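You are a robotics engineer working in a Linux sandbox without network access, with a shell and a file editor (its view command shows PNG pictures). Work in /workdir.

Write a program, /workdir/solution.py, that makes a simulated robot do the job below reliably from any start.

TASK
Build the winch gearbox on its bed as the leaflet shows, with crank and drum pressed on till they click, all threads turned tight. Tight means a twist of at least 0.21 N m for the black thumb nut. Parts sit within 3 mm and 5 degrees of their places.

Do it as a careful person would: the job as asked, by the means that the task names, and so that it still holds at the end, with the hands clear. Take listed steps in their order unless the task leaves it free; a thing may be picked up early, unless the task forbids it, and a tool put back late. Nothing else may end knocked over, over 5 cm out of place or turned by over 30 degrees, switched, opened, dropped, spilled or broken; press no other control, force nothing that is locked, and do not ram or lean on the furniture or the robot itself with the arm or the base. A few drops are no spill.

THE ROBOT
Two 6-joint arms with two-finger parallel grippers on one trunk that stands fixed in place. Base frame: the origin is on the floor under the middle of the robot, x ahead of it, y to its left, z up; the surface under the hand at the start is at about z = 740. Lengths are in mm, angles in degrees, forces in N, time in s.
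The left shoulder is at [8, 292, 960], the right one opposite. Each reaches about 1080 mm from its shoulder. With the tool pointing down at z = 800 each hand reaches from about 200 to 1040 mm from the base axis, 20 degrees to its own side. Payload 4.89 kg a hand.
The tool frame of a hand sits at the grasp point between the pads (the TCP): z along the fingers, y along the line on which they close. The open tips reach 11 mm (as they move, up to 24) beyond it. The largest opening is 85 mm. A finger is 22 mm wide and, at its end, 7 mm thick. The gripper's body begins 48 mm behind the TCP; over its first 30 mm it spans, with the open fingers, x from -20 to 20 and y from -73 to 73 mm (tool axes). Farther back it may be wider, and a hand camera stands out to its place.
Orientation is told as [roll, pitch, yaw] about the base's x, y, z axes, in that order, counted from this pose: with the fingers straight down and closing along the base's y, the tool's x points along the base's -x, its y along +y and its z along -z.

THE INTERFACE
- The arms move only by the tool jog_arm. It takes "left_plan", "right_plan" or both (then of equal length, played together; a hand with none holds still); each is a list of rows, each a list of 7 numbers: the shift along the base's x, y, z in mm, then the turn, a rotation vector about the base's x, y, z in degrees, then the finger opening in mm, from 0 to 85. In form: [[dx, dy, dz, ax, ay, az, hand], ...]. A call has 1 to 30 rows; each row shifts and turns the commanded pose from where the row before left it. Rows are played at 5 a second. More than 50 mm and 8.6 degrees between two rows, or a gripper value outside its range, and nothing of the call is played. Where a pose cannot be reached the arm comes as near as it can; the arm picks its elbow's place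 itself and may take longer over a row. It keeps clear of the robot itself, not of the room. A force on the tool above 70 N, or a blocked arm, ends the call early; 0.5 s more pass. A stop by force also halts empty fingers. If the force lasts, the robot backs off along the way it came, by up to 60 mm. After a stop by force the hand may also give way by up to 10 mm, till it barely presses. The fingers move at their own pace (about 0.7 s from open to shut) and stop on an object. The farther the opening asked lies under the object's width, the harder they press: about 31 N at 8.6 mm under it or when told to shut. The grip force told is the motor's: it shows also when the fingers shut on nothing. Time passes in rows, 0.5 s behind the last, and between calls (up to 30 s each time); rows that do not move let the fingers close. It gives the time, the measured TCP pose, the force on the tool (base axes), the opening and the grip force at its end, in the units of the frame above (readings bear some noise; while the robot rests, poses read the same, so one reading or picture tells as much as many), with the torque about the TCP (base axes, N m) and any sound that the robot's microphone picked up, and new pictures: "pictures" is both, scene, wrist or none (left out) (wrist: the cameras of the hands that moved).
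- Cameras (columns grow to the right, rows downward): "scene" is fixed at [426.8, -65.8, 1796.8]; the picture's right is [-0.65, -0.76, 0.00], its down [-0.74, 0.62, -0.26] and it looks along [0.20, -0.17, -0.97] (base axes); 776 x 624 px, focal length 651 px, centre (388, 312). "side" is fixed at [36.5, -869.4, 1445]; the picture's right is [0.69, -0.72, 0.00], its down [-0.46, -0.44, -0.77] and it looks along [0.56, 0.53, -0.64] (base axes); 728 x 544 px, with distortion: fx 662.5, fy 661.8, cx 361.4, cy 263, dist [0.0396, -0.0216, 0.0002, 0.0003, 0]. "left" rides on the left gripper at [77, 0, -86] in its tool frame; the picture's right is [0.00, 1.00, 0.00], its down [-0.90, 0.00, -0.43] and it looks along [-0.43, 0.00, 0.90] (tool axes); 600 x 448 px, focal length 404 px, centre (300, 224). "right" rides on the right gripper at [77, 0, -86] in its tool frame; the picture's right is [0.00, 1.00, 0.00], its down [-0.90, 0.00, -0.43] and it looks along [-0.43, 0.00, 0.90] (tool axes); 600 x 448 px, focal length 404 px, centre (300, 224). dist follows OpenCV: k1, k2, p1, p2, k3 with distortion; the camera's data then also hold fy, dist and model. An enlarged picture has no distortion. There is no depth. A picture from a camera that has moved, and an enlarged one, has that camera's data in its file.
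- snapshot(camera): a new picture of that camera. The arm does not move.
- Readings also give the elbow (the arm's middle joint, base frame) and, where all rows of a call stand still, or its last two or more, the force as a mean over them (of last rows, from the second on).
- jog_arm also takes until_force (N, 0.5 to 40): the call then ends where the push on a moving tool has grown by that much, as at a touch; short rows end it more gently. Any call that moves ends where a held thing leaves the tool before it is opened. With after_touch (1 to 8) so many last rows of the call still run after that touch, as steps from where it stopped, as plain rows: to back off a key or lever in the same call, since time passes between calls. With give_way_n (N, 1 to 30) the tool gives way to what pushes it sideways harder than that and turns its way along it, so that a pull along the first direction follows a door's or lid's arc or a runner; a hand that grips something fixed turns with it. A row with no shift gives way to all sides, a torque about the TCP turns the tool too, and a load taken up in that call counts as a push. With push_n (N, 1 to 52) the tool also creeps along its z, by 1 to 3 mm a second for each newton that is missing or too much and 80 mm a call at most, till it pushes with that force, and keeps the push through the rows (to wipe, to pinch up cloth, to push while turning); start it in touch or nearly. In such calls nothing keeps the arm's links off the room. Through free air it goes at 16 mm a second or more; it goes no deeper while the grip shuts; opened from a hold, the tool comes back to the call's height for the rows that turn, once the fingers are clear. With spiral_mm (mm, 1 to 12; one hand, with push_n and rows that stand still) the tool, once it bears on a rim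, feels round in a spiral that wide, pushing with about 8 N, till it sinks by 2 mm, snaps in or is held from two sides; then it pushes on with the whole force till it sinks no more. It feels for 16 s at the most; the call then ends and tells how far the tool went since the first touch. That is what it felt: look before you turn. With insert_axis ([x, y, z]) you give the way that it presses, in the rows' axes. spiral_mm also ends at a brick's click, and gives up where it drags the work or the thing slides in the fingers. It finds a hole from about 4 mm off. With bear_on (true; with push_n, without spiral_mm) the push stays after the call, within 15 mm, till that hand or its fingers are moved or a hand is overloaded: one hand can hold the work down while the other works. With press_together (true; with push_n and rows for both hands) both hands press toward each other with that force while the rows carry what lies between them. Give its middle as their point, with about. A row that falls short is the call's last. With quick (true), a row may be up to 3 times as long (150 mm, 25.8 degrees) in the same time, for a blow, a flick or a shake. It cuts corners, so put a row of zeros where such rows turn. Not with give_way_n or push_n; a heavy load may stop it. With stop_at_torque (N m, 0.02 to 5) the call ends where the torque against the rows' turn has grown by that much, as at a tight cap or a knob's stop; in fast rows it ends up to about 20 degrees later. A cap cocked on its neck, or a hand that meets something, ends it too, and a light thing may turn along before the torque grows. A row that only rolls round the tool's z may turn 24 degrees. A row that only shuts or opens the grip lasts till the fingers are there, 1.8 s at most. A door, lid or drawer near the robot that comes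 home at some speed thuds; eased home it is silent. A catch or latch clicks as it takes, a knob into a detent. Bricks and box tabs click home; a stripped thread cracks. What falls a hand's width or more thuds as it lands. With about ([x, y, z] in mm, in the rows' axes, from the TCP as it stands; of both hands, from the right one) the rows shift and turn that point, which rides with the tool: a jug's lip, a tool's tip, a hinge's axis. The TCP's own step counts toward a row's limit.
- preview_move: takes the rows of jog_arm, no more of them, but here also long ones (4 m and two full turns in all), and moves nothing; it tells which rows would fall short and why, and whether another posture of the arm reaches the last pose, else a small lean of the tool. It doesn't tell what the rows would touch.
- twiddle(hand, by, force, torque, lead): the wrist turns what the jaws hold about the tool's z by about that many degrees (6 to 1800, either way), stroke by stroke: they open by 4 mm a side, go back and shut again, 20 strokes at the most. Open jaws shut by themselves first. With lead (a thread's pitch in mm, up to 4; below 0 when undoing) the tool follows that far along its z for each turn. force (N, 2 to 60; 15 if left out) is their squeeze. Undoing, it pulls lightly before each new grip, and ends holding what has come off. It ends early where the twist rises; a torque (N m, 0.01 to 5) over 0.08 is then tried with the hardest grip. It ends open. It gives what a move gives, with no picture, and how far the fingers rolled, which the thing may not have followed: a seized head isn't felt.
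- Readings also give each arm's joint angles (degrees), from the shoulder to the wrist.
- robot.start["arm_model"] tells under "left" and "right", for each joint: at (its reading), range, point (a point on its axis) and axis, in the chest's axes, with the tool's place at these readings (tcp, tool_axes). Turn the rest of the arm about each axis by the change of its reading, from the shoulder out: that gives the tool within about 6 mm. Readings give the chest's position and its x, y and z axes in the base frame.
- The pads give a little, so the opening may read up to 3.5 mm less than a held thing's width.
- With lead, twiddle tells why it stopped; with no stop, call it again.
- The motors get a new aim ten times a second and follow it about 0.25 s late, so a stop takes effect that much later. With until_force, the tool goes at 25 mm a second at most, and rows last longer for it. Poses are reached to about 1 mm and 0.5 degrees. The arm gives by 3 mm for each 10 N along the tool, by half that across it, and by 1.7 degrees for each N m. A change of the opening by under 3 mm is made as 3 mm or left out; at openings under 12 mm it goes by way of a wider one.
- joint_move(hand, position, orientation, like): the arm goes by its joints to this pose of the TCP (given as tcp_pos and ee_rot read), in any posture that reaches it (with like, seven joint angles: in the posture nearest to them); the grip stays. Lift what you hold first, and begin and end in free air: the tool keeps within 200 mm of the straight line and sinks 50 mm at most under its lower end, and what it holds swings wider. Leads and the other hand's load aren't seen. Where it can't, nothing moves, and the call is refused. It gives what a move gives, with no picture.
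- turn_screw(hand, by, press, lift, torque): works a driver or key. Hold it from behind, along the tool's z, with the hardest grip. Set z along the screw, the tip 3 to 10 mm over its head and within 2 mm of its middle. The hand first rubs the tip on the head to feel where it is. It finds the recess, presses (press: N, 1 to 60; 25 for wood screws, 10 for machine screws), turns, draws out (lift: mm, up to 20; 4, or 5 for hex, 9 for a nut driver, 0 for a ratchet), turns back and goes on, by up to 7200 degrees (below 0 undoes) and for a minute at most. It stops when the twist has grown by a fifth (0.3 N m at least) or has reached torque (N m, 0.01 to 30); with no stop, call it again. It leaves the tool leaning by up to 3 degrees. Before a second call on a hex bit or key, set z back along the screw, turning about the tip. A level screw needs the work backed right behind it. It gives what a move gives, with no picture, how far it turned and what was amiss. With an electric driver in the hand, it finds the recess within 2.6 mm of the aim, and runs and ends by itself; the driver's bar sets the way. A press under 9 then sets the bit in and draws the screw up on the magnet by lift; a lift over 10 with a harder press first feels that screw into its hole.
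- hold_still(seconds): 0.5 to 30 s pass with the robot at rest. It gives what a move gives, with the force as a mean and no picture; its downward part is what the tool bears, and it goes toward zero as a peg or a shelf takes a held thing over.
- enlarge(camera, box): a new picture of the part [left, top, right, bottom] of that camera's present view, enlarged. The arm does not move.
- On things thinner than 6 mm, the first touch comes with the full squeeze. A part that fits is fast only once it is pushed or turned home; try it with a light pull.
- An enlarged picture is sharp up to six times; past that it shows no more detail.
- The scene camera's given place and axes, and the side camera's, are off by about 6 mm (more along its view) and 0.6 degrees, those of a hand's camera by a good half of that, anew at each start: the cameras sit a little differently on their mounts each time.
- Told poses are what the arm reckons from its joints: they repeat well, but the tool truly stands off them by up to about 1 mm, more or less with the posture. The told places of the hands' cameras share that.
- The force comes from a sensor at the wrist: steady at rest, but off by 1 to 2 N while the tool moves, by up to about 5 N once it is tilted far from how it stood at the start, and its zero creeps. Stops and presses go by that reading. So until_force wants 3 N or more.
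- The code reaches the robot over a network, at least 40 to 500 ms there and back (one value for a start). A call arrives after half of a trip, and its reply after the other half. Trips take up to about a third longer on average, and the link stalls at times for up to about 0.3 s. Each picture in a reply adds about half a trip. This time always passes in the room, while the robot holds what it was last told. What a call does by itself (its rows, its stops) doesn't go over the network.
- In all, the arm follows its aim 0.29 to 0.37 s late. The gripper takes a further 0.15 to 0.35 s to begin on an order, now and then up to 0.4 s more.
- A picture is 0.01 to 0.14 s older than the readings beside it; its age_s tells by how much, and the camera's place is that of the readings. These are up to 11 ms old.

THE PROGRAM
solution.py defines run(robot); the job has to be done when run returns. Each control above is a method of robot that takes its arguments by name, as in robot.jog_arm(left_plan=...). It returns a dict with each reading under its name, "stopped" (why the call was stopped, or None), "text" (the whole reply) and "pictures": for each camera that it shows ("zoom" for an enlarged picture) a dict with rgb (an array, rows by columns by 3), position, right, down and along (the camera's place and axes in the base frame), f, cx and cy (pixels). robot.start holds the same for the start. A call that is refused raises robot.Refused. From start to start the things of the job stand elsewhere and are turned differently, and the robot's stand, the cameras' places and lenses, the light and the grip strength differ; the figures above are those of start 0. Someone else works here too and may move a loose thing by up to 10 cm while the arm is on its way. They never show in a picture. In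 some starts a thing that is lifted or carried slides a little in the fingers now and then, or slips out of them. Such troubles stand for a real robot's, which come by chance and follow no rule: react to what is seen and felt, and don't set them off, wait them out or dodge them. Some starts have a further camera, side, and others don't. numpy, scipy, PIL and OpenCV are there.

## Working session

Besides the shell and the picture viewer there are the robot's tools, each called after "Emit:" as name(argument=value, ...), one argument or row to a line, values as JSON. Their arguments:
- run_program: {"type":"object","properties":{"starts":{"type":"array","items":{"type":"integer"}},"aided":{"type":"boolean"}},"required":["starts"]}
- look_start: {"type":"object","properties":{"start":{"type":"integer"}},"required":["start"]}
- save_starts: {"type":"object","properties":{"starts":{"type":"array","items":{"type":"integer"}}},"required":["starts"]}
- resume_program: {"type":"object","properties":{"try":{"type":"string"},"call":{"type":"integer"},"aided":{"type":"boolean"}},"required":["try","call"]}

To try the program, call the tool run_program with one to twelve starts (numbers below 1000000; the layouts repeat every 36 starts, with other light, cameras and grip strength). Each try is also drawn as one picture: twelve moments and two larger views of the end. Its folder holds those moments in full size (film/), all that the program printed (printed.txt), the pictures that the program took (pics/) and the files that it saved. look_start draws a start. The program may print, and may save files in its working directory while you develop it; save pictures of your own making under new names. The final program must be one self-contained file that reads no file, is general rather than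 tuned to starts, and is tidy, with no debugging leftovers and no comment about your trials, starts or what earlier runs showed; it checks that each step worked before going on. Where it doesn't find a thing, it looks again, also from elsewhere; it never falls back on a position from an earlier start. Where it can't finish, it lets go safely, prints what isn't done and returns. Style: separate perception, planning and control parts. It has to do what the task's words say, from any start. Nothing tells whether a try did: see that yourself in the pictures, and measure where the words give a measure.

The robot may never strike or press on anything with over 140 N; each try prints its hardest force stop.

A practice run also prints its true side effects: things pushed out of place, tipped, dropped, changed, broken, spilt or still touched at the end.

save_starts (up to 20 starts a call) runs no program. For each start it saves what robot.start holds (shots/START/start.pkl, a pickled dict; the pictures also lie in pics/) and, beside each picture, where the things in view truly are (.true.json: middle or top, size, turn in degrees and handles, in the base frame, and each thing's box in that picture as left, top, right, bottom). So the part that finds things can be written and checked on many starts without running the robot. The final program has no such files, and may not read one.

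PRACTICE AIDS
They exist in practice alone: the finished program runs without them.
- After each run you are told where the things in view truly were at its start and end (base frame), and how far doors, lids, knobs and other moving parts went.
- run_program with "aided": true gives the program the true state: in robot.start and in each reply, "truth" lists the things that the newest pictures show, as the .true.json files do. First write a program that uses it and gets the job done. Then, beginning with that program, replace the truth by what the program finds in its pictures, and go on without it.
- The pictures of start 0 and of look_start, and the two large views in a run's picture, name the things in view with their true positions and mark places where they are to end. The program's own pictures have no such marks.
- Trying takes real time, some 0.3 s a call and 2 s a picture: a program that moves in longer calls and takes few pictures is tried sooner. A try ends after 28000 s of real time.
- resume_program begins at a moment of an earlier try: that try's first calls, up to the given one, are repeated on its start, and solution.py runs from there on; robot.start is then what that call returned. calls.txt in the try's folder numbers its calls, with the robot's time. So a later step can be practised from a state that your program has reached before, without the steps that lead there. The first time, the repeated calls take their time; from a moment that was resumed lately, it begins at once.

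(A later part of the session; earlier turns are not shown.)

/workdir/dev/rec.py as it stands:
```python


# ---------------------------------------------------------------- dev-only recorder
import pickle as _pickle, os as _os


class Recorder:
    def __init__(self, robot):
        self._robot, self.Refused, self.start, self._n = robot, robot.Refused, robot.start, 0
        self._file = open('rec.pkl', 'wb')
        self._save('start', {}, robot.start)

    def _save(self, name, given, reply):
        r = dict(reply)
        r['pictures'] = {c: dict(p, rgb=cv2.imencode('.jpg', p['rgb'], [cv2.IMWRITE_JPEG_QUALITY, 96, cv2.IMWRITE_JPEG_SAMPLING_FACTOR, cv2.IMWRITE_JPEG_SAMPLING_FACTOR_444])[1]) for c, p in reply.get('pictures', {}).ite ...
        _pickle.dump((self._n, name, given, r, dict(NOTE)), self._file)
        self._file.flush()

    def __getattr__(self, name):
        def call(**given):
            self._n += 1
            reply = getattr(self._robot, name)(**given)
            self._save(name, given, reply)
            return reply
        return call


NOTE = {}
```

```bash
cd /workdir && ls -la . src dev runs && cat mk.sh && cat src/00_head.py src/10_kit.py
```

```text
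.:
total 44
drwxr-xr-x  8 agent agent 4096 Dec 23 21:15 .
drwxr-xr-x 22 root  root  4096 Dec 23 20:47 ..
drwxr-xr-x  2 agent agent 4096 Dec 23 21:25 dev
-rwxr-xr-x  1 agent agent  421 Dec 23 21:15 mk.sh
drwxr-xr-x  2 agent agent 4096 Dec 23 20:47 pics
drwxr-xr-x 14 agent agent 4096 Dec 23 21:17 runs
drwxr-xr-x 38 agent agent 4096 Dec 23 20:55 shots
-rw-r--r--  1 agent agent 7264 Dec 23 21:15 solution.py
drwxr-xr-x  2 agent agent 4096 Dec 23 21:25 src
drwxr-xr-x  3 agent agent 4096 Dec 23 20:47 start0

dev:
total 23604
drwxr-xr-x 2 agent agent    4096 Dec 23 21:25 .
drwxr-xr-x 8 agent agent    4096 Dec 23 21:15 ..
-rw-r--r-- 1 agent agent 2083273 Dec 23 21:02 bed.png
-rw-r--r-- 1 agent agent     842 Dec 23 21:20 cal009.pkl
-rw-r--r-- 1 agent agent    1433 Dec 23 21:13 colours.py
-rw-r--r-- 1 agent agent     841 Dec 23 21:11 geo.py
-rw-r--r-- 1 agent agent    3739 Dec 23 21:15 h_collect.py
-rw-r--r-- 1 agent agent    1142 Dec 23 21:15 load.py
-rw-r--r-- 1 agent agent 3049530 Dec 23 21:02 parts.png
-rw-r--r-- 1 agent agent     987 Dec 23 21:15 rec.py
-rw-r--r-- 1 agent agent 3550181 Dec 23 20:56 scenes0.png
-rw-r--r-- 1 agent agent 3591083 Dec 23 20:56 scenes1.png
-rw-r--r-- 1 agent agent 3502661 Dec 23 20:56 scenes2.png
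-rw-r--r-- 1 agent agent 3633723 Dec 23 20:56 scenes3.png
-rw-r--r-- 1 agent agent 4699336 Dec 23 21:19 t.png
-rw-r--r-- 1 agent agent    2329 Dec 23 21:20 t_cal.py
-rw-r--r-- 1 agent agent    2299 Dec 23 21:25 t_find.py
-rw-r--r-- 1 agent agent    1657 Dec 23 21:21 t_geo.py

runs:
total 56
drwxr-xr-x 14 agent agent 4096 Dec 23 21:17 .
drwxr-xr-x  8 agent agent 4096 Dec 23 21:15 ..
drwxr-xr-x  4 agent agent 4096 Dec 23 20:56 003_start0
drwxr-xr-x  4 agent agent 4096 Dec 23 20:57 004_start0
drwxr-xr-x  4 agent agent 4096 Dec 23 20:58 005_start0
drwxr-xr-x  4 agent agent 4096 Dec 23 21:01 006_start0
drwxr-xr-x  4 agent agent 4096 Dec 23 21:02 007_start0
drwxr-xr-x  4 agent agent 4096 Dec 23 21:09 008_start0
drwxr-xr-x  4 agent agent 4096 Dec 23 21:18 009_start0
drwxr-xr-x  4 agent agent 4096 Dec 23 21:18 009_start14
drwxr-xr-x  4 agent agent 4096 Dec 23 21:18 009_start21
drwxr-xr-x  4 agent agent 4096 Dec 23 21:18 009_start26
drwxr-xr-x  4 agent agent 4096 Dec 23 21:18 009_start3
drwxr-xr-x  4 agent agent 4096 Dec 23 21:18 009_start32

src:
total 40
drwxr-xr-x 2 agent agent  4096 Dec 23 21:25 .
drwxr-xr-x 8 agent agent  4096 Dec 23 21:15 ..
-rw-r--r-- 1 agent agent  3002 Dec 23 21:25 00_head.py
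-rw-r--r-- 1 agent agent  5617 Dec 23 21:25 10_kit.py
-rw-r--r-- 1 agent agent  7375 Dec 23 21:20 20_views.py
-rw-r--r-- 1 agent agent 10346 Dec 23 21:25 22_find.py
#!/bin/bash
# mk.sh [harness]: builds solution.py from src/, with a dev harness appended if one is named
cd /workdir
python3 - "$@" <<'PY'
import glob, sys
text = "\n\n".join(open(f).read().rstrip("\n") + "\n" for f in sorted(glob.glob("src/*.py")))
if len(sys.argv) > 1:
    text += open("dev/rec.py").read() + "\n" + open(sys.argv[1]).read()
open("solution.py", "w").write(text)
compile(text, "solution.py", "exec")
PY
"""Builds the winch gearbox on its bed, in the order of the leaflet.

Units are mm, degrees and N; places are in the robot's base frame unless said otherwise.
The file has five parts: geometry, the kit, perception, planning, and control.
"""
import itertools
from dataclasses import dataclass, field, replace

import cv2
import numpy as np
from scipy.optimize import least_squares
from scipy.spatial import ConvexHull
from scipy.spatial.transform import Rotation


# ======================================================================================
# Geometry
# ======================================================================================

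UP = np.array([0.0, 0.0, 1.0])
FINGERS_DOWN = np.diag([-1.0, 1.0, -1.0])


def turned(vector):
    """The rotation matrix of a rotation vector."""
    return Rotation.from_rotvec(np.asarray(vector, float), degrees=True).as_matrix()


def heading(degrees):
    """The level unit vector at that angle from x."""
    a = np.radians(degrees)
    return np.stack([np.cos(a), np.sin(a), np.zeros_like(a)], -1)


def bearing(vector):
    return float(np.degrees(np.arctan2(vector[1], vector[0])))


def wrapped(angle, period=360.0):
    return (angle + period / 2) % period - period / 2


def circle(radius, z=0.0, count=24, x=0.0):
    return radius * heading(np.arange(count) * 360.0 / count) + [x, 0.0, z]


def grid(*axes):
    """All combinations of the given values, one per row."""
    return np.stack(np.meshgrid(*axes, indexing="ij"), -1).reshape(-1, len(axes)).astype(float)


@dataclass
class Pose:
    at: np.ndarray
    axes: np.ndarray = field(default_factory=lambda: np.eye(3))

    @staticmethod
    def level(at, yaw=0.0):
        return Pose(np.array(at, float), turned(UP * yaw))

    @property
    def yaw(self):
        return bearing(self.axes[:, 0])

    def __call__(self, points):
        return np.asarray(points, float) @ self.axes.T + self.at

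    def __matmul__(self, other):
        return Pose(self(other.at), self.axes @ other.axes)

    def inverse(self):
        return Pose(-self.axes.T @ self.at, self.axes.T)

    def shifted(self, by):
        return Pose(self.at + by, self.axes)


def box(low, high):
    return grid(*zip(low, high))


def cylinder(radius, bottom, top, x=0.0, count=20):
    return np.vstack([circle(radius, bottom, count, x), circle(radius, top, count, x)])


# A stance is a tool pose written as [x, y, z, roll, lean, yaw]. The lean is a turn about the
# line on which the fingers close; a positive one raises the hand camera.
ROLL, LEAN, YAW = 3, 4, 5


def tool_axes(stances):
    return Rotation.from_euler("xyz", np.asarray(stances)[..., 3:], degrees=True).as_matrix() @ FINGERS_DOWN


def tool_pose(stance):
    return Pose(np.array(stance[:3], float), tool_axes(stance))


def stance_of(pose):
    return np.append(pose.at, Rotation.from_matrix(pose.axes @ FINGERS_DOWN).as_euler("xyz", degrees=True))


def raised(stances, by):
    return np.asarray(stances, float) + [0, 0, by, 0, 0, 0]
# ======================================================================================
# The kit and the hand
# ======================================================================================

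@dataclass(eq=False)
class Kind:
    """A kind of part. Its frame has z along the bore and its origin in the middle of the foot."""
    name: str
    colour: str
    height: float
    bodies: list          # convex bodies that make up its shape
    rings: list           # round edges seen from above: (x, z, radius)
    width: float          # between the fingers
    tips: float           # height of the finger tips over its foot, when gripped
    teeth: tuple = ()     # (count, z, radius) of each toothed wheel, the lowest first
    period: float = 0.0   # the turn after which it looks the same; 0 for round parts


@dataclass(eq=False)
class Thing:
    kind: Kind
    pose: Pose

    def bodies(self):
        return [self.pose(body) for body in self.kind.bodies]


PITCH = 38.1
SHAFTS = PITCH * np.array([-1.5, -0.5, 0.5, 1.5])      # along the bed, from CRANK to DRUM
POSTS = np.array([-109.15, 109.15])
BUSH_TOP, POST_TOP, STUD_TOP, AXLE_FOOT = 30.0, 62.0, 86.0, 14.0
BUSH_RINGS = [(0, BUSH_TOP - 0.6, 10.0), (0, BUSH_TOP, 5.4), (0, BUSH_TOP - 1.3, 4.1)]
RACK_SLOTS = np.array([-45.0, -15.0, 15.0, 45.0])
RACK_FLOOR, REST_TOP = 5.0, 12.0


def spacer(name, colour, height):
    rings = [(0, height - 0.4, 8.0), (0, height, 5.2), (0, height - 1.0, 4.2)]
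    return Kind(name, colour, height, [cylinder(8, 0, height)], rings, 16.0, 2.0)


def shaft_rings(top):
    return [(0, top - 1.6, 7.7), (0, top, 6.2), (0, top, 4.3)]


WHEEL_RINGS = [(0, 8.0, 18.4), (0, 7.6, 22.0)]
AXLE = Kind("axle", "steel", 60, [cylinder(4, 0, 60)], [(0, 60, 2.75), (0, 58.8, 4.0)], 8.0, 32.0)
SHORT_SPACER = spacer("short spacer", "blue", 10)
LONG_SPACER = spacer("long spacer", "orange", 20)
PINION = Kind("crank pinion", "yellow", 55, [cylinder(12.5, 0, 8), cylinder(7.7, 8, 55)],
              shaft_rings(55), 15.4, 28.0, ((10, 7.0, 12.3),))
DOUBLE_GEAR = Kind("double gear", "purple", 19, [cylinder(25, 0, 8), cylinder(13, 8, 19)],
                   [(0, 19, 4.25)] + WHEEL_RINGS, 28.5, 10.0, ((20, 7.0, 24.5), (10, 18.0, 12.3)))
DRUM_GEAR = Kind("drum gear", "teal", 35, [cylinder(25, 0, 8), cylinder(7.7, 8, 35)],
                 shaft_rings(35) + WHEEL_RINGS, 15.4, 11.0, ((20, 7.0, 24.5),))
BRIDGE = Kind("bridge", "grey", 8, [box([-124, -15, 0], [124, 15, 8])],
              [(x, 8, r) for x, r in zip([*POSTS, *SHAFTS], [4.8, 4.8, 8.6, 4.8, 4.8, 8.6])], 30.0, -3.0,
              period=180.0)
NUT = Kind("thumb nut", "black", 14, [cylinder(14.8, 3, 14), cylinder(10, 0, 3)],
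           [(0, 14, 4.3), (0, 14, 14.5)], 29.5, 3.0)
CRANK = Kind("crank", "yellow", 22, [cylinder(12, 0, 22), box([0, -6.5, 14], [32, 6.5, 20])],
             [(0, 22, 11.7), (26, 39.5, 4.6)], 24.0, 3.0, period=360.0)
DRUM = Kind("drum", "teal", 28, [cylinder(21, 0, 3), cylinder(13.5, 3, 25), cylinder(21, 25, 28)],
            [(0, 28, 20.8)], 42.0, 2.0)
KIT = {AXLE: 4, SHORT_SPACER: 1, LONG_SPACER: 1, PINION: 1, DOUBLE_GEAR: 2, DRUM_GEAR: 1,
       BRIDGE: 1, NUT: 2, CRANK: 1, DRUM: 1}
CRANK_HANDLE = cylinder(5, 20, 40, x=26)


def fixture(name, colour, height, bodies):
    return Kind(name, colour, height, bodies, [], 0.0, 0.0)


BED = fixture("bed", "slate", 10, [box([-137, -43, 0], [137, 43, 10])]
              + [cylinder(10, 10, BUSH_TOP, x) for x in SHAFTS]
              + [cylinder(8, 10, POST_TOP, x) for x in POSTS]
              + [cylinder(4, POST_TOP, STUD_TOP, x) for x in POSTS])
RACK = fixture("axle rack", "bright", 22, [box([-62, -18, 0], [62, 18, 22])])
REST = fixture("bridge rest", "bright", REST_TOP,
               [box([x - 7, -24, 0], [x + 7, 24, REST_TOP]) for x in (-82, 82)])
# The leaflet's frame lies in the middle of its front edge, with x away from the reader.
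LEAFLET = fixture("leaflet", "paper", 265, [np.array([[x, y, z] for y in (-210, 210)
                                                      for x, z in ((0, 0), (193, 0), (193, 265))], float)])

# Hue, its spread, and the ranges of saturation and value, after white_balance.
COLOURS = {
    "blue": [(224, 26, (0.3, 2), (0.15, 2))],
    "orange": [(19, 9, (0.68, 2), (0.22, 2))],
    "yellow": [(49, 11, (0.58, 2), (0.3, 2))],
    "purple": [(322, 28, (0.14, 2), (0.1, 2))],
    "teal": [(165, 22, (0.25, 2), (0.12, 2))],
    "red": [(0, 12, (0.5, 2), (0.2, 2))],
    "black": [(0, 200, (-1, 0.28), (-1, 0.6)), (0, 200, (-1, 2), (-1, 0.17))],
    "grey": [(0, 200, (-1, 0.24), (0.38, 2))],
    "steel": [(0, 200, (-1, 0.3), (0.35, 2))],
    "paper": [(0, 200, (-1, 0.2), (0.5, 2))],
    "slate": [(0, 200, (-1, 0.3), (0.15, 0.5))],
    "wood": [(30, 12, (0.24, 0.68), (0.2, 2))],
}

FULL_OPENING = 85.0
PAD_HALF_WIDTH = 11.0


def tip_depth(opening):
    """How far the finger tips reach beyond the TCP."""
    return np.interp(opening, [0, 12, 25, 40, 60, 85], [24.0, 24.3, 23.9, 22.6, 19.0, 11.0])


def finger_bodies(opening, margin=0.0):
    """Pads and links of both fingers in the tool frame."""
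    inner, tip = opening / 2 - margin, tip_depth(opening) + margin
    wide = PAD_HALF_WIDTH + margin
    pad = np.vstack([box([-wide, inner, tip], [wide, inner + 8 + 2 * margin, tip]),
                     box([-wide, inner, tip - 40], [wide, inner + 20 + 2 * margin, tip - 40])])
    link = np.vstack([box([-wide - 5, inner, tip - 34], [wide + 5, inner + 28, tip - 34]),
                      box([-wide - 9, min(inner, 8), -55], [wide + 9, 75, -55])])
    return [body * [1, side, 1] for body in (pad, link) for side in (1, -1)]
```

```bash
cd /workdir && cat src/20_views.py src/22_find.py
```

```text
# ======================================================================================
# Perception: pictures
# ======================================================================================

WOOD = np.array([140.0, 108.0, 72.0])


def camera_pose(picture):
    axes = np.column_stack([picture["right"], picture["down"], picture["along"]])
    return Pose(np.array(picture["position"], float), Rotation.from_matrix(axes).as_matrix())


def white_balance(rgb):
    """Gains that give the bench top in this picture its known colour."""
    hue, sat, val = cv2.split(cv2.cvtColor(rgb.astype(np.float32) / 255, cv2.COLOR_RGB2HSV))
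    wood = (hue > 12) & (hue < 55) & (sat > 0.18) & (sat < 0.7) & (val > 0.2)
    return WOOD / np.median(rgb[wood], 0) if wood.mean() > 0.03 else np.ones(3)


def band(values, low, high, soft):
    """1 between low and high, fading to 0 over the given width at both ends."""
    return np.clip(np.minimum(values - low, high - values) / soft + 0.5, 0, 1)


class View:
    """A picture with the pose of its camera. `hidden` holds convex bodies that block it."""

    def __init__(self, picture, camera, gains, hidden=()):
        self.camera = camera
        self.focal = np.array([picture["f"], picture.get("fy", picture["f"])])
        self.centre = np.array([picture["cx"], picture["cy"]]) - 0.5
        self.rgb = picture["rgb"].astype(np.float32) * np.float32(gains / 255)
        self.shape = self.rgb.shape[:2]
        self.clear = 1 - self.outline(hidden).astype(np.float32)
        self._maps = {}

    def project(self, points):
        local = (np.asarray(points, float) - self.camera.at) @ self.camera.axes
        return local[..., :2] / np.maximum(local[..., 2:], 1.0) * self.focal + self.centre

    def on_plane(self, pixels, z):
        flat = (np.asarray(pixels, float) - self.centre) / self.focal
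        rays = np.concatenate([flat, np.ones_like(flat[..., :1])], -1) @ self.camera.axes.T
        return self.camera.at + rays * (z - self.camera.at[2]) / rays[..., 2:]

    def scale(self, point):
        """Pixels per mm at that place."""
        return self.focal[0] / max((point - self.camera.at) @ self.camera.axes[:, 2], 1.0)

    def sample(self, image, points):
        pixels = self.project(points).astype(np.float32)
        rows = pixels.reshape(-1, pixels.shape[-2], 2)
        values = np.concatenate([cv2.remap(image, rows[k:k + 30000], None, cv2.INTER_LINEAR)
                                 for k in range(0, len(rows), 30000)])
        return values.reshape(pixels.shape[:-1] + image.shape[2:])

    def outline(self, bodies, window=None):
        """The mask of convex bodies, in the whole picture or in [left, top, right, bottom]."""
        left, top, right, bottom = window or (0, 0, self.shape[1], self.shape[0])
        mask = np.zeros((bottom - top, right - left), np.uint8)
        for body in bodies:
            pixels = np.clip(self.project(body) - [left, top], -2e4, 2e4)
            cv2.fillConvexPoly(mask, cv2.convexHull(np.round(pixels * 16).astype(np.int32)), 1, shift=4)
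        return mask

    def smooth(self, sigma):
        """The picture's square root, blurred by so many pixels."""
        key = round(max(sigma, 0.6), 1)
        if key not in self._maps:
            self._maps[key] = cv2.GaussianBlur(np.sqrt(self.rgb), (0, 0), key)
        return self._maps[key]

    def colour(self, name):
        """How much each pixel looks like that colour, from 0 to 1."""
        if name not in self._maps:
            hue, sat, val = cv2.split(cv2.cvtColor(cv2.GaussianBlur(self.rgb, (0, 0), 0.7), cv2.COLOR_RGB2HSV))
            total = np.zeros(self.shape, np.float32)
            for middle, spread, sats, vals in COLOURS[name]:
                total = np.maximum(total, band(wrapped(hue - middle), -spread, spread, 6)
                                   * band(sat, *sats, 0.06) * band(val, *vals, 0.05))
            self._maps[name] = total.astype(np.float32)
        return self._maps[name]


def climb(score, start, steps, rounds=4, reach=2):
    """Coarse-to-fine search for the values with the best score, which takes rows of values."""
    best, steps = np.array(start, float), np.array(steps, float)
    offsets = grid(*[np.arange(-reach, reach + 1) if step else [0] for step in steps])
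    for _ in range(rounds):
        for _ in range(4):
            tried = best + offsets * steps
            scores = score(tried)
            winner = np.argmax(scores)
            best = tried[winner]
            if np.abs(offsets[winner]).max() < reach:
                break
        steps = steps / 2
    return best, float(scores[winner])


def level_moves(points, values):
    """The points, turned about z and shifted by each row [x, y, z, yaw]."""
    along, across = heading(values[:, 3]), heading(values[:, 3] + 90)
    return (values[:, None, :3] + points[:, :1] * along[:, None] + points[:, 1:2] * across[:, None]
            + points[:, 2:] * UP)


# ======================================================================================
# Perception: fitting round edges
# ======================================================================================

def ring_edges(rings, count=36):
    """Points on level rings (x, z, radius), and the direction across the edge at each."""
    points = np.vstack([circle(radius, z, count, x) for x, z, radius in rings])
    return points, np.tile(circle(1.0, count=count), (len(rings), 1))


def edge_contrast(view, points, normals, moves, width):
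    """The colour step across each edge point, for each placing of the points by `moves`."""
    outer, inner = moves(points + width * normals), moves(points - width * normals)
    image = view.smooth(0.6 * width * view.scale(outer[0, 0]))
    step = np.linalg.norm(view.sample(image, outer) - view.sample(image, inner), axis=-1)
    return step * (view.sample(view.clear, outer) > 0.99) * (view.sample(view.clear, inner) > 0.99)


def edge_score(view, points, normals, moves, width):
    return np.sqrt(edge_contrast(view, points, normals, moves, width) + 0.01).mean(-1)


def edge_support(view, points, normals, moves):
    """The share of edge points at which the picture has its strongest step close by."""
    shifts = np.arange(-3, 4) * max(0.3, 0.8 / view.scale(moves(points)[0, 0]))
    width = shifts[-1] / 3
    steps = np.array([edge_contrast(view, points + s * normals, normals, moves, width)[0] for s in shifts])
    return float(np.mean((np.abs(steps.argmax(0) - 3) <= 1) & (steps.max(0) > 0.025)))


def fit_rings(view, rings, guess, reach=3.0, swing=0.0):
    """Shifts (and turns, by up to `swing`) a level pose till its rings lie on edges.
    Gives the pose and how well the picture supports it."""
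    points, normals = ring_edges(rings)
    values = np.append(guess.at, guess.yaw)

    def score(width):
        return lambda rows: edge_score(view, points, normals, lambda p: level_moves(p, rows), width)

    span = np.arange(-reach, reach + 0.01, 0.5)
    rows = values + grid(span, span, [0], np.linspace(-swing, swing, 7) if swing else [0])
    values = rows[np.argmax(score(0.5)(rows))]
    fine = max(0.25, 0.7 / view.scale(guess.at))
    values, _ = climb(score(fine), values, [0.25, 0.25, 0, swing / 6])
    support = edge_support(view, points, normals, lambda p: level_moves(p, values[None]))
    return Pose.level(values[:3], values[3]), support
# ======================================================================================
# Perception: flat things, in maps of the bench seen from above
# ======================================================================================

class Chart:
    """Several views laid over each other on level planes of a part of the bench."""

    def __init__(self, views, low, high, step=2.0):
        self.views, self.low, self.step = views, np.array(low[:2], float), step
        self.xs, self.ys = (np.arange(a, b, step) for a, b in zip(low[:2], high[:2]))

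    def layer(self, picture_of, z):
        """The mean over the views of picture_of(view) at that height, and where any view sees it."""
        points = grid(self.xs, self.ys, [z]).reshape(len(self.xs), len(self.ys), 3)
        weights = [view.sample(view.clear, points) * view.scale(points.reshape(-1, 3).mean(0)) ** 0
                   for view in self.views]
        total = sum(w * view.sample(picture_of(view), points) for w, view in zip(weights, self.views))
        weight = sum(weights)
        return (total / np.maximum(weight, 1e-3)).astype(np.float32), (weight > 0.5).astype(np.float32)

    def colour(self, name, z):
        return self.layer(lambda view: view.colour(name), z)

    def mean(self, layer, bodies, yaw, unseen):
        """At every place, the layer's mean under the bodies' footprint turned by yaw."""
        values, seen = layer
        half = int(max(np.linalg.norm(body[:, :2], axis=1).max() for body in bodies) / self.step) + 2
        kernel = np.zeros((2 * half + 1, 2 * half + 1), np.uint8)
        for body in bodies:
            corners = Pose.level([0, 0, 0], yaw)(body)[:, 1::-1] / self.step + half
            cv2.fillConvexPoly(kernel, cv2.convexHull(np.round(corners * 16).astype(np.int32)), 1, shift=4)
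        filled = (values - unseen) * seen
        return cv2.filter2D(filled, -1, np.float32(kernel / kernel.sum()), borderType=cv2.BORDER_CONSTANT) + unseen

    def best(self, score_at, yaws, z):
        """The level pose with the highest score; score_at(yaw) gives a map of scores."""
        top = (-np.inf, None)
        for yaw in yaws:
            scores = score_at(yaw)
            i, j = np.unravel_index(np.argmax(scores), scores.shape)
            if scores[i, j] > top[0]:
                top = (float(scores[i, j]), Pose.level([self.xs[i], self.ys[j], z], yaw))
        return top[1], top[0]


def patch(x0, x1, y0, y1):
    return box([x0, y0, 0], [x1, y1, 0])


def frame_around(half_x, half_y, gap=2.0, width=6.0):
    x, y = half_x + gap, half_y + gap
    return [patch(-x, x, y, y + width), patch(-x, x, -y - width, -y),
            patch(x, x + width, -y, y), patch(-x - width, -x, -y, y)]


def find_bed(views, table):
    """The bed by its dark plate and its yellow and green bushes; x runs from CRANK to DRUM."""
    chart = Chart(views, [250, -800], [1150, 300], 3.0)
    plate = chart.colour("slate", table + BED.height)
    yellow, teal = (chart.colour(name, table + BUSH_TOP) for name in ("yellow", "teal"))

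    def score(yaw):
        bushes = np.minimum(chart.mean(yellow, [circle(9, x=SHAFTS[0])], yaw, 0),
                            chart.mean(teal, [circle(9, x=SHAFTS[3])], yaw, 0))
        return bushes + chart.mean(plate, [patch(-134, 134, -40, 40)], yaw, 0.3)

    pose, quality = chart.best(score, np.arange(-180, 180, 3), table)
    return pose if quality > 0.9 else None


def find_leaflets(views, bed):
    """The leaflets that stand behind the bed, by the white margin along their front edge."""
    chart = Chart(views, bed.at + [80, -700, 0], bed.at + [420, 1100, 0], 3.0)
    paper, wood = (chart.colour(name, bed.at[2]) for name in ("paper", "wood"))
    free, found = np.ones((len(chart.xs), len(chart.ys)), np.float32), []

    def score(yaw):
        ends = [patch(0, 12, 214, 240), patch(0, 12, -240, -214)]
        return free * (chart.mean(paper, [patch(2, 9, -208, 208)], yaw, 0.45)
                       + chart.mean(wood, [patch(-12, -3, -208, 208)], yaw, 0.6)
                       + 0.3 * chart.mean(wood, ends, yaw, 0.6))

    for _ in range(2):
        pose, quality = chart.best(score, np.arange(-16, 17, 1.0), bed.at[2])
        if quality > 1.55:
            found.append(Thing(LEAFLET, pose))
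            free[:, np.abs(chart.ys - pose.at[1]) < 420] = 0
    return found


def find_clutter(views, bed):
    """Boxes round the neighbour's red tray and orange model."""
    chart = Chart(views, bed.at + [-330, 380, 0], bed.at + [230, 900, 0], 4.0)
    found = []
    for colour, height, margin in (("red", 36.0, 4.0), ("orange", 112.0, 12.0)):
        mask = (chart.colour(colour, bed.at[2] + height - 4)[0] > 0.6).astype(np.uint8)
        _, _, stats, _ = cv2.connectedComponentsWithStats(cv2.morphologyEx(mask, cv2.MORPH_OPEN, np.ones((3, 3))))
        for j, i, dj, di, area in stats[1:]:
            if area * chart.step ** 2 > 1500:
                low = [chart.xs[i] - margin, chart.ys[j] - margin, 0]
                high = [chart.xs[i + di - 1] + margin, chart.ys[j + dj - 1] + margin, height + margin]
                found.append(Thing(fixture("clutter", colour, height, [box(low, high)]), Pose.level(UP * bed.at[2])))
    return found


def find_bridge(chart, z):
    """The bridge lying level with its underside at z."""
    grey = chart.colour("grey", z + BRIDGE.height)

    def score(yaw):
        return chart.mean(grey, [patch(-122, 122, -13, 13)], yaw, 0.3) - chart.mean(grey, frame_around(124, 15), yaw, 0.3)

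    pose, _ = chart.best(score, np.arange(-180, 0, 4), z)
    pose, quality = chart.best(score, pose.yaw + np.arange(-3, 3.1, 1), z)
    return pose if quality > 0.5 else None


def find_rack(chart, table, axles):
    """The rack by its light top and the ends of the axles in it. Gives it and the filled slots."""
    top, ends = table + RACK.height, table + RACK_FLOOR + AXLE.height
    light = chart.layer(lambda view: np.log(view.rgb[..., 0] + 0.02), top)
    level = float(np.median(light[0][light[1] > 0]))
    wood, steel = chart.colour("wood", top), chart.colour("steel", ends)
    dots = chart.mean(steel, [circle(2.5)], 0, 0) - 1.5 * chart.mean(steel, frame_around(5, 5, 1, 3), 0, 0)
    dots = (cv2.dilate(np.clip(dots, 0, 0.5), np.ones((3, 3))), steel[1])

    def score(yaw):
        inside = [patch(-60, 60, -16, 16)]
        contrast = chart.mean(light, inside, yaw, level) - chart.mean(light, frame_around(62, 18, 1, 5), yaw, level)
        heads = chart.mean(dots, [circle(1.0, x=x) for x in RACK_SLOTS], yaw, 0)
        return (np.minimum(contrast, 0.35) + heads * 2 / max(axles, 2)) * (chart.mean(wood, inside, yaw, 0.5) > 0.7)

    pose, _ = chart.best(score, np.arange(-180, 0, 4), table)
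    pose, quality = chart.best(score, pose.yaw + np.arange(-3, 3.1, 1), table)
    cells = [np.round((pose([x, 0, 0])[:2] - chart.low) / chart.step).astype(int) for x in RACK_SLOTS]
    heads = [dots[0][np.clip(i, 0, len(chart.xs) - 1), np.clip(j, 0, len(chart.ys) - 1)] for i, j in cells]
    filled = sorted(k for k in np.argsort(heads)[::-1][:axles] if heads[k] > 0.1)
    return (pose, filled, quality) if quality > 0.3 else (None, [], quality)


# ======================================================================================
# Perception: small parts, by their outlines
# ======================================================================================

def match_outline(view, clear, kind, pose, reach):
    """Shifts the pose by up to `reach` so that the part's outline covers its colour best.
    The score is the colour's share inside the outline less its share just outside."""
    middle = pose([0, 0, kind.height / 2])
    scale, bodies = view.scale(middle), Thing(kind, pose).bodies()
    rim, shift = max(int(3.5 * scale), 2), int(reach * scale) + 1
    pixels = view.project(np.vstack(bodies))
    (left, top), (right, bottom) = pixels.min(0).astype(int) - rim - 1, pixels.max(0).astype(int) + rim + 3
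    if right - left > 1500 or bottom - top > 1500:
        return pose, 0.0
    inside = view.outline(bodies, (left, top, right, bottom))
    around = cv2.dilate(inside, cv2.getStructuringElement(cv2.MORPH_ELLIPSE, (2 * rim + 1,) * 2)) - inside
    size, origin = (right - left + 2 * shift, bottom - top + 2 * shift), np.float32([[1, 0, shift - left], [0, 1, shift - top]])
    seen, colour = (cv2.warpAffine(image, origin, size) for image in (clear, clear * view.colour(kind.colour)))
    shares = []
    for mask in (inside, around):
        mask = np.float32(mask / max(mask.sum(), 1))
        visible = cv2.matchTemplate(seen, mask, cv2.TM_CCORR)
        shares.append(cv2.matchTemplate(colour, mask, cv2.TM_CCORR) / np.maximum(visible, 0.75))
    _, score, _, place = cv2.minMaxLoc(shares[0] - shares[1])
    moved = view.on_plane(view.project(middle) + place - shift, middle[2])
    return pose.shifted(moved - middle), float(score)


def colour_spots(view, clear, kind, table):
    """Pixels in the middle of patches of the part's colour that are about its size."""
    radius = min(np.linalg.norm(kind.bodies[0][0, :2]), 15.0)
    size = radius * view.scale(view.on_plane(np.array(view.shape[::-1]) / 2, table))
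    colour = clear * view.colour(kind.colour)
    dense = cv2.GaussianBlur(colour, (0, 0), 0.8 * size) - cv2.GaussianBlur(colour, (0, 0), 2.5 * size)
    peaks = (dense >= cv2.dilate(dense, np.ones((int(2 * size) + 1,) * 2))) & (dense > 0.12)
    rows, columns = np.nonzero(peaks)
    return np.column_stack([columns, rows])[np.argsort(-dense[rows, columns])[:8]]


def find_upright(view, kind, table, known):
    """Places in this view where such a part may stand, with their scores."""
    clear = view.clear * (1 - view.outline(known))
    found = []
    for pixel in colour_spots(view, clear, kind, table):
        foot = view.on_plane(pixel, table + kind.height / 2) - UP * kind.height / 2
        yaws = np.arange(0, kind.period, 20) if kind.period else [0]
        pose, _ = max((match_outline(view, clear, kind, Pose.level(foot, yaw), 14) for yaw in yaws), key=lambda m: m[1])
        yaws = pose.yaw + np.arange(-12, 13, 4) if kind.period else [0]
        pose, score = max((match_outline(view, clear, kind, Pose.level(pose.at, yaw), 3) for yaw in yaws), key=lambda m: m[1])
        if score > 0.5:
            found.append((score, Thing(kind, pose)))
    return found
```

```bash
cd /workdir && cat dev/rec.py dev/load.py dev/h_collect.py dev/t_cal.py dev/t_find.py
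```

```text
# ---------------------------------------------------------------- dev-only recorder
import pickle as _pickle, os as _os


class Recorder:
    def __init__(self, robot):
        self._robot, self.Refused, self.start, self._n = robot, robot.Refused, robot.start, 0
        self._file = open('rec.pkl', 'wb')
        self._save('start', {}, robot.start)

    def _save(self, name, given, reply):
        r = dict(reply)
        r['pictures'] = {c: dict(p, rgb=cv2.imencode('.jpg', p['rgb'], [cv2.IMWRITE_JPEG_QUALITY, 96, cv2.IMWRITE_JPEG_SAMPLING_FACTOR, cv2.IMWRITE_JPEG_SAMPLING_FACTOR_444])[1]) for c, p in reply.get('pictures', {}).items()}
        _pickle.dump((self._n, name, given, r, dict(NOTE)), self._file)
        self._file.flush()

    def __getattr__(self, name):
        def call(**given):
            self._n += 1
            reply = getattr(self._robot, name)(**given)
            self._save(name, given, reply)
            return reply
        return call


NOTE = {}
import pickle, cv2, glob, sys, numpy as np
np.set_printoptions(precision=2, suppress=True, linewidth=170)
def core():
    ns = {'__name__': 'core'}
    import types
    m = types.ModuleType('core'); sys.modules['core'] = m
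    for f in sorted(glob.glob('/workdir/src/*.py')):
        exec(compile(open(f).read(), f, 'exec'), m.__dict__)
    return m
def load(run, pics=True):
    f = open(glob.glob(f'/workdir/runs/{run}*/rec.pkl')[0], 'rb'); out = []
    while True:
        try: x = pickle.load(f)
        except Exception: break
        if pics:
            for p in x[3]['pictures'].values(): p['rgb'] = cv2.imdecode(p['rgb'], 1)
        out.append(x)
    return out
def sheet(ims, cols, name='/workdir/dev/t.png', scale=1.0):
    ims = [cv2.resize(i, None, fx=scale, fy=scale, interpolation=cv2.INTER_AREA) for i in ims]
    h = max(i.shape[0] for i in ims); w = max(i.shape[1] for i in ims)
    ims = [np.pad(i, ((0, h - i.shape[0]), (0, w - i.shape[1]), (0, 0))) for i in ims]
    while len(ims) % cols: ims.append(ims[0] * 0)
    cv2.imwrite(name, np.vstack([np.hstack(ims[i:i + cols]) for i in range(0, len(ims), cols)])[..., ::-1])
def go(robot, hand, st, last, width=85):
    cur = np.array(last[hand+'_tcp_pos'] + [last[hand+'_ee_rot'][2], last[hand+'_ee_rot'][1]])
    st = np.array(st, float)
    n = int(max(np.linalg.norm(st[:3]-cur[:3])/45, np.linalg.norm(st[3:]-cur[3:])/8)) + 1
    P = [tool_pose(cur + (st-cur)*k/n) for k in range(n+1)]
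    rows = [list(b.at-a.at) + list(Rotation.from_matrix(b.axes@a.axes.T).as_rotvec(degrees=True)) + [width] for a, b in zip(P, P[1:])] + [[0]*6+[width]]
    for k in range(0, len(rows), 30):
        last = robot.jog_arm(**{hand+'_plan': rows[k:k+30]})
    return last

def run(robot):
    robot = Recorder(robot)
    last = robot.start
    last = go(robot, 'left', [420, 450, 1120, 0, 0], last)
    NOTE['tag'] = 'first'
    last = go(robot, 'right', [500, -300, 1100, 0, 0], last)
    p = robot.snapshot(camera='right')['pictures']['right']
    hsv = cv2.cvtColor(p['rgb'].astype(np.float32)/255, cv2.COLOR_RGB2HSV)
    m = ((hsv[...,0]>170)&(hsv[...,0]<240)&(hsv[...,1]>.1)&(hsv[...,2]>.15)).astype(np.uint8)
    m = cv2.morphologyEx(m, cv2.MORPH_OPEN, np.ones((5,5),np.uint8))
    # rough bed place for data collection only: from the neighbour layout seen by the scene camera
    T = robot.start['truth']
    sc = robot.start['pictures']['scene']
    r = robot.snapshot(camera='scene')
    red = [t for t in T if t['name']=='red thumb nut']
    n, lab, stats, cen = cv2.connectedComponentsWithStats(m)
    best = None
    for i in range(1, n):
        v, u = np.nonzero(lab==i)
        d = p['along'] + np.outer((u+.5-p['cx'])/p['f'], p['right']) + np.outer((v+.5-p['cy'])/p['f'], p['down'])
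        X = p['position'] + d*((750-p['position'][2])/d[:,2])[:,None]
        (cx, cy), (a, b), _ = cv2.minAreaRect(X[:, :2].astype(np.float32))
        e = abs(max(a,b)-274)+abs(min(a,b)-90)
        if best is None or e < best[0]: best = (e, cx, cy)
    print('bed', best)
    bed = np.array([best[1], best[2], 770.])
    NOTE['bed'] = bed
    NOTE['tag'] = 'survey'
    for dx, dy in [(-190, -230), (-190, 200), (30, 200), (30, -230)]:
        st = np.array([bed[0]+dx, bed[1]+dy, 1090, 0, 5])
        rr = np.hypot(st[0]-60, st[1]+420)
        if rr > 780: st[:2] = [60, -420] + (st[:2]-[60, -420])*780/rr
        last = go(robot, 'right', st, last)
        robot.snapshot(camera='right')
    NOTE['tag'] = 'calib'
    for yaw, lean, h, off in [(0, 0, 230, 20), (0, 0, 150, 30), (-90, 0, 150, 10), (-90, 0, 220, 20), (-150, 0, 160, 15), (0, -15, 150, 35), (90, 0, 150, 10), (90, 0, 220, 20), (150, 0, 160, 15), (0, 12, 170, 5)]:
        cam = bed - heading(float(yaw))*h*np.tan(np.radians(off)) + UP*(h+40)
        st = np.array([0, 0, 0, yaw, lean], float)
        st[:3] = cam - tool_pose(st)([77, 0, -86])
        last = go(robot, 'right', st, last)
        q = robot.snapshot(camera='right')['pictures']['right']
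        d = bed - q['position']
        u, v = 300+q['f']*(d@q['right'])/(d@q['along']), 224+q['f']*(d@q['down'])/(d@q['along'])
        if h == 150:
            l, t = int(np.clip(u-150, 0, 300)), int(np.clip(v-112, 0, 224))
            robot.enlarge(camera='right', box=[l, t, l+300, t+224])
    last = go(robot, 'right', [bed[0]-100, bed[1], 950, 0, 0], last)
    for t in T:
        c = np.array(t['centre'])
        if np.hypot(c[0]-60, c[1]+420) > 860 or np.hypot(c[0]-60, c[1]+420) < 330 or t['name'] in ('red thumb nut', 'axle block', 'gearbox leaflet'): continue
        if t['name']=='steel axle' and NOTE['tag']=='steel axle': continue
        NOTE['tag'] = t['name']; NOTE['thing'] = t
        last = go(robot, 'right', [c[0]+20, c[1], 885, 0, 0], last)
        r = robot.enlarge(camera='right', box=[200, 100, 400, 250] if t['name'] not in ('steel axle', 'bearing bridge') else [0, 0, 600, 448])
import sys; sys.path.insert(0,'dev')
from load import *
c=core(); globals().update({k:v for k,v in c.__dict__.items() if not k.startswith('__')})
RINGS=[(0,0,9.6),(0,0,5.5),(0,-1.3,4.2)]
BEDS={'0':(632,-350),'3_':(532,-250),'14':(832,-250),'21':(832,-250),'26':(732,-250),'32':(782,-250)}
import glob, pickle
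out={}
for s in (0,3,14,21,26,32):
    f=open(f'runs/009_start{s}/rec.pkl','rb'); L=[]
    while True:
        try: L.append(pickle.load(f))
        except EOFError: break
    for x in L:
        for p in x[3]['pictures'].values(): p['rgb']=cv2.imdecode(p['rgb'],1)
    bed=np.array([*BEDS[str(s) if s!=3 else '3_'],770.])
    pics=[]; noms=[]
    for x in L:
        if 'right_tcp_pos' in x[3]: tool=Pose(np.array(x[3]['right_tcp_pos']),Rotation.from_euler('xyz',x[3]['right_ee_rot'],degrees=True).as_matrix()@FINGERS_DOWN)
        if x[4].get('tag')=='calib':
            for p in x[3]['pictures'].values():
                pics.append(p); n=tool.inverse()@camera_pose(p); noms.append(np.r_[n.at,Rotation.from_matrix(n.axes).as_euler('xyz',degrees=True)])
    print(s,'nominal',np.mean(noms,0),np.std(noms,0))
    g=white_balance(pics[0]['rgb'])
    x=np.r_[np.zeros(6),bed,-90,38.5]
    for it in range(2):
        corr=Pose(x[:3],turned(x[3:6])); B=Pose.level(x[6:9],x[9]); obs=[]
        for p in pics:
            v=View(p,camera_pose(p)@corr,g)
            B2=B
            if it==0:
                B2,sup=fit_rings(v,[(k*38.5,z,r) for k in (-1.5,-.5,.5,1.5) for _,z,r in RINGS],B,reach=10)
            for k in (-1.5,-.5,.5,1.5):
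                P,sup=fit_rings(v,RINGS,Pose.level(B2([k*38.5,0,0])),reach=2)
                if sup>.6: obs.append((p,k,v.project(P.at),sup,v.scale(P.at)))
        def res(x):
            corr=Pose(x[:3],turned(x[3:6])); B=Pose.level(x[6:9],x[9]); r=[]
            for p,k,uv,sup,sc in obs:
                cam=camera_pose(p)@corr; l=cam.inverse()(B([k*x[10],0,0]))
                r+=list((l[:2]/l[2]*p['f']+[p['cx']-.5,p['cy']-.5]-uv)/sc)
            return np.r_[r,x[:3]*.03,x[3:6]*.3]
        sol=least_squares(res,x,loss='soft_l1',f_scale=.3); x=sol.x
        print(' ',len(obs),x,'rms',np.sqrt(np.mean(sol.fun[:-6]**2)).round(3),'max',np.abs(sol.fun[:-6]).max().round(2),'sup',np.mean([o[3] for o in obs]).round(2))
    out[s]=x
pickle.dump(out,open('dev/cal009.pkl','wb'))
import sys; sys.path.insert(0,'dev')
from load import *
c=core(); globals().update({k:v for k,v in c.__dict__.items() if not k.startswith('__')})
import pickle,time
cal=pickle.load(open('dev/cal009.pkl','rb'))
NOM=Pose(np.array([76.9,0,-86.1]),Rotation.from_euler('xyz',[-25.48,0,90],degrees=True).as_matrix())
for s in (0,3,14,21,26,32):
    f=open(f'runs/009_start{s}/rec.pkl','rb'); L=[]
    while True:
        try: L.append(pickle.load(f))
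        except EOFError: break
    x=cal[s]; corr=Pose(x[:3],turned(x[3:6])); views=[]
    for r in L:
        p=r[3]['pictures'].get('right')
        if p and r[4].get('tag') in ('first','survey'):
            p['rgb']=cv2.imdecode(p['rgb'],1)
            tool=camera_pose(p)@NOM.inverse()
            views.append(View(p,camera_pose(p)@corr,white_balance(p['rgb']),[tool(b) for b in finger_bodies(85,2)]))
    T=L[0][3]['truth']; t0=time.time()
    bed=find_bed(views[:1],740); print('START',s,'bed',bed and (bed.at,bed.yaw),round(time.time()-t0,1))
    bed=Pose.level([*x[6:8],740],-90)
    lf=find_leaflets(views,bed); print(' leaflets',[(l.pose.at,round(l.pose.yaw)) for l in lf],[ (k.kind.colour,k.kind.bodies[0][[0,-1]].ravel()) for k in find_clutter(views,bed)],round(time.time()-t0,1))
    ch=Chart(views,bed.at+[-330,-480,0],bed.at+[400,480,0])
    b=find_bridge(ch,752); print(' bridge',b and (b.at,b.yaw),[(t['centre'],t['yaw']) for t in T if 'bridge' in t['name']],round(time.time()-t0,1))
    r,fl,q=find_rack(ch,740,4); print(' rack',r and (r.at,r.yaw),fl,round(q,2),np.mean([t['centre'] for t in T if 'steel' in t['name']],0),T[0]['yaw'],round(time.time()-t0,1))
    known=Thing(BED,bed).bodies()+[k for l in lf for k in l.bodies()]
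    for kind in (SHORT_SPACER,LONG_SPACER,PINION,CRANK,DOUBLE_GEAR,DRUM_GEAR,DRUM,NUT):
        out=[]
        for v in views:
            for sc,th in find_upright(v,kind,740,known):
                t=min(T,key=lambda t:np.linalg.norm(np.array(t['centre'][:2])-th.pose.at[:2]))
                d=np.linalg.norm(np.array(t['centre'][:2])-th.pose.at[:2])
                out.append(f"{sc:.2f}:"+(f"{d:.0f}" if kind.name.split()[-1]==t['name'].split()[-1] and d<15 and (kind.name[:3] in t['name']) else f"X({t['name']},{d:.0f})"))
        print('  ',kind.name,*out)
    print('  t',round(time.time()-t0,1))
```

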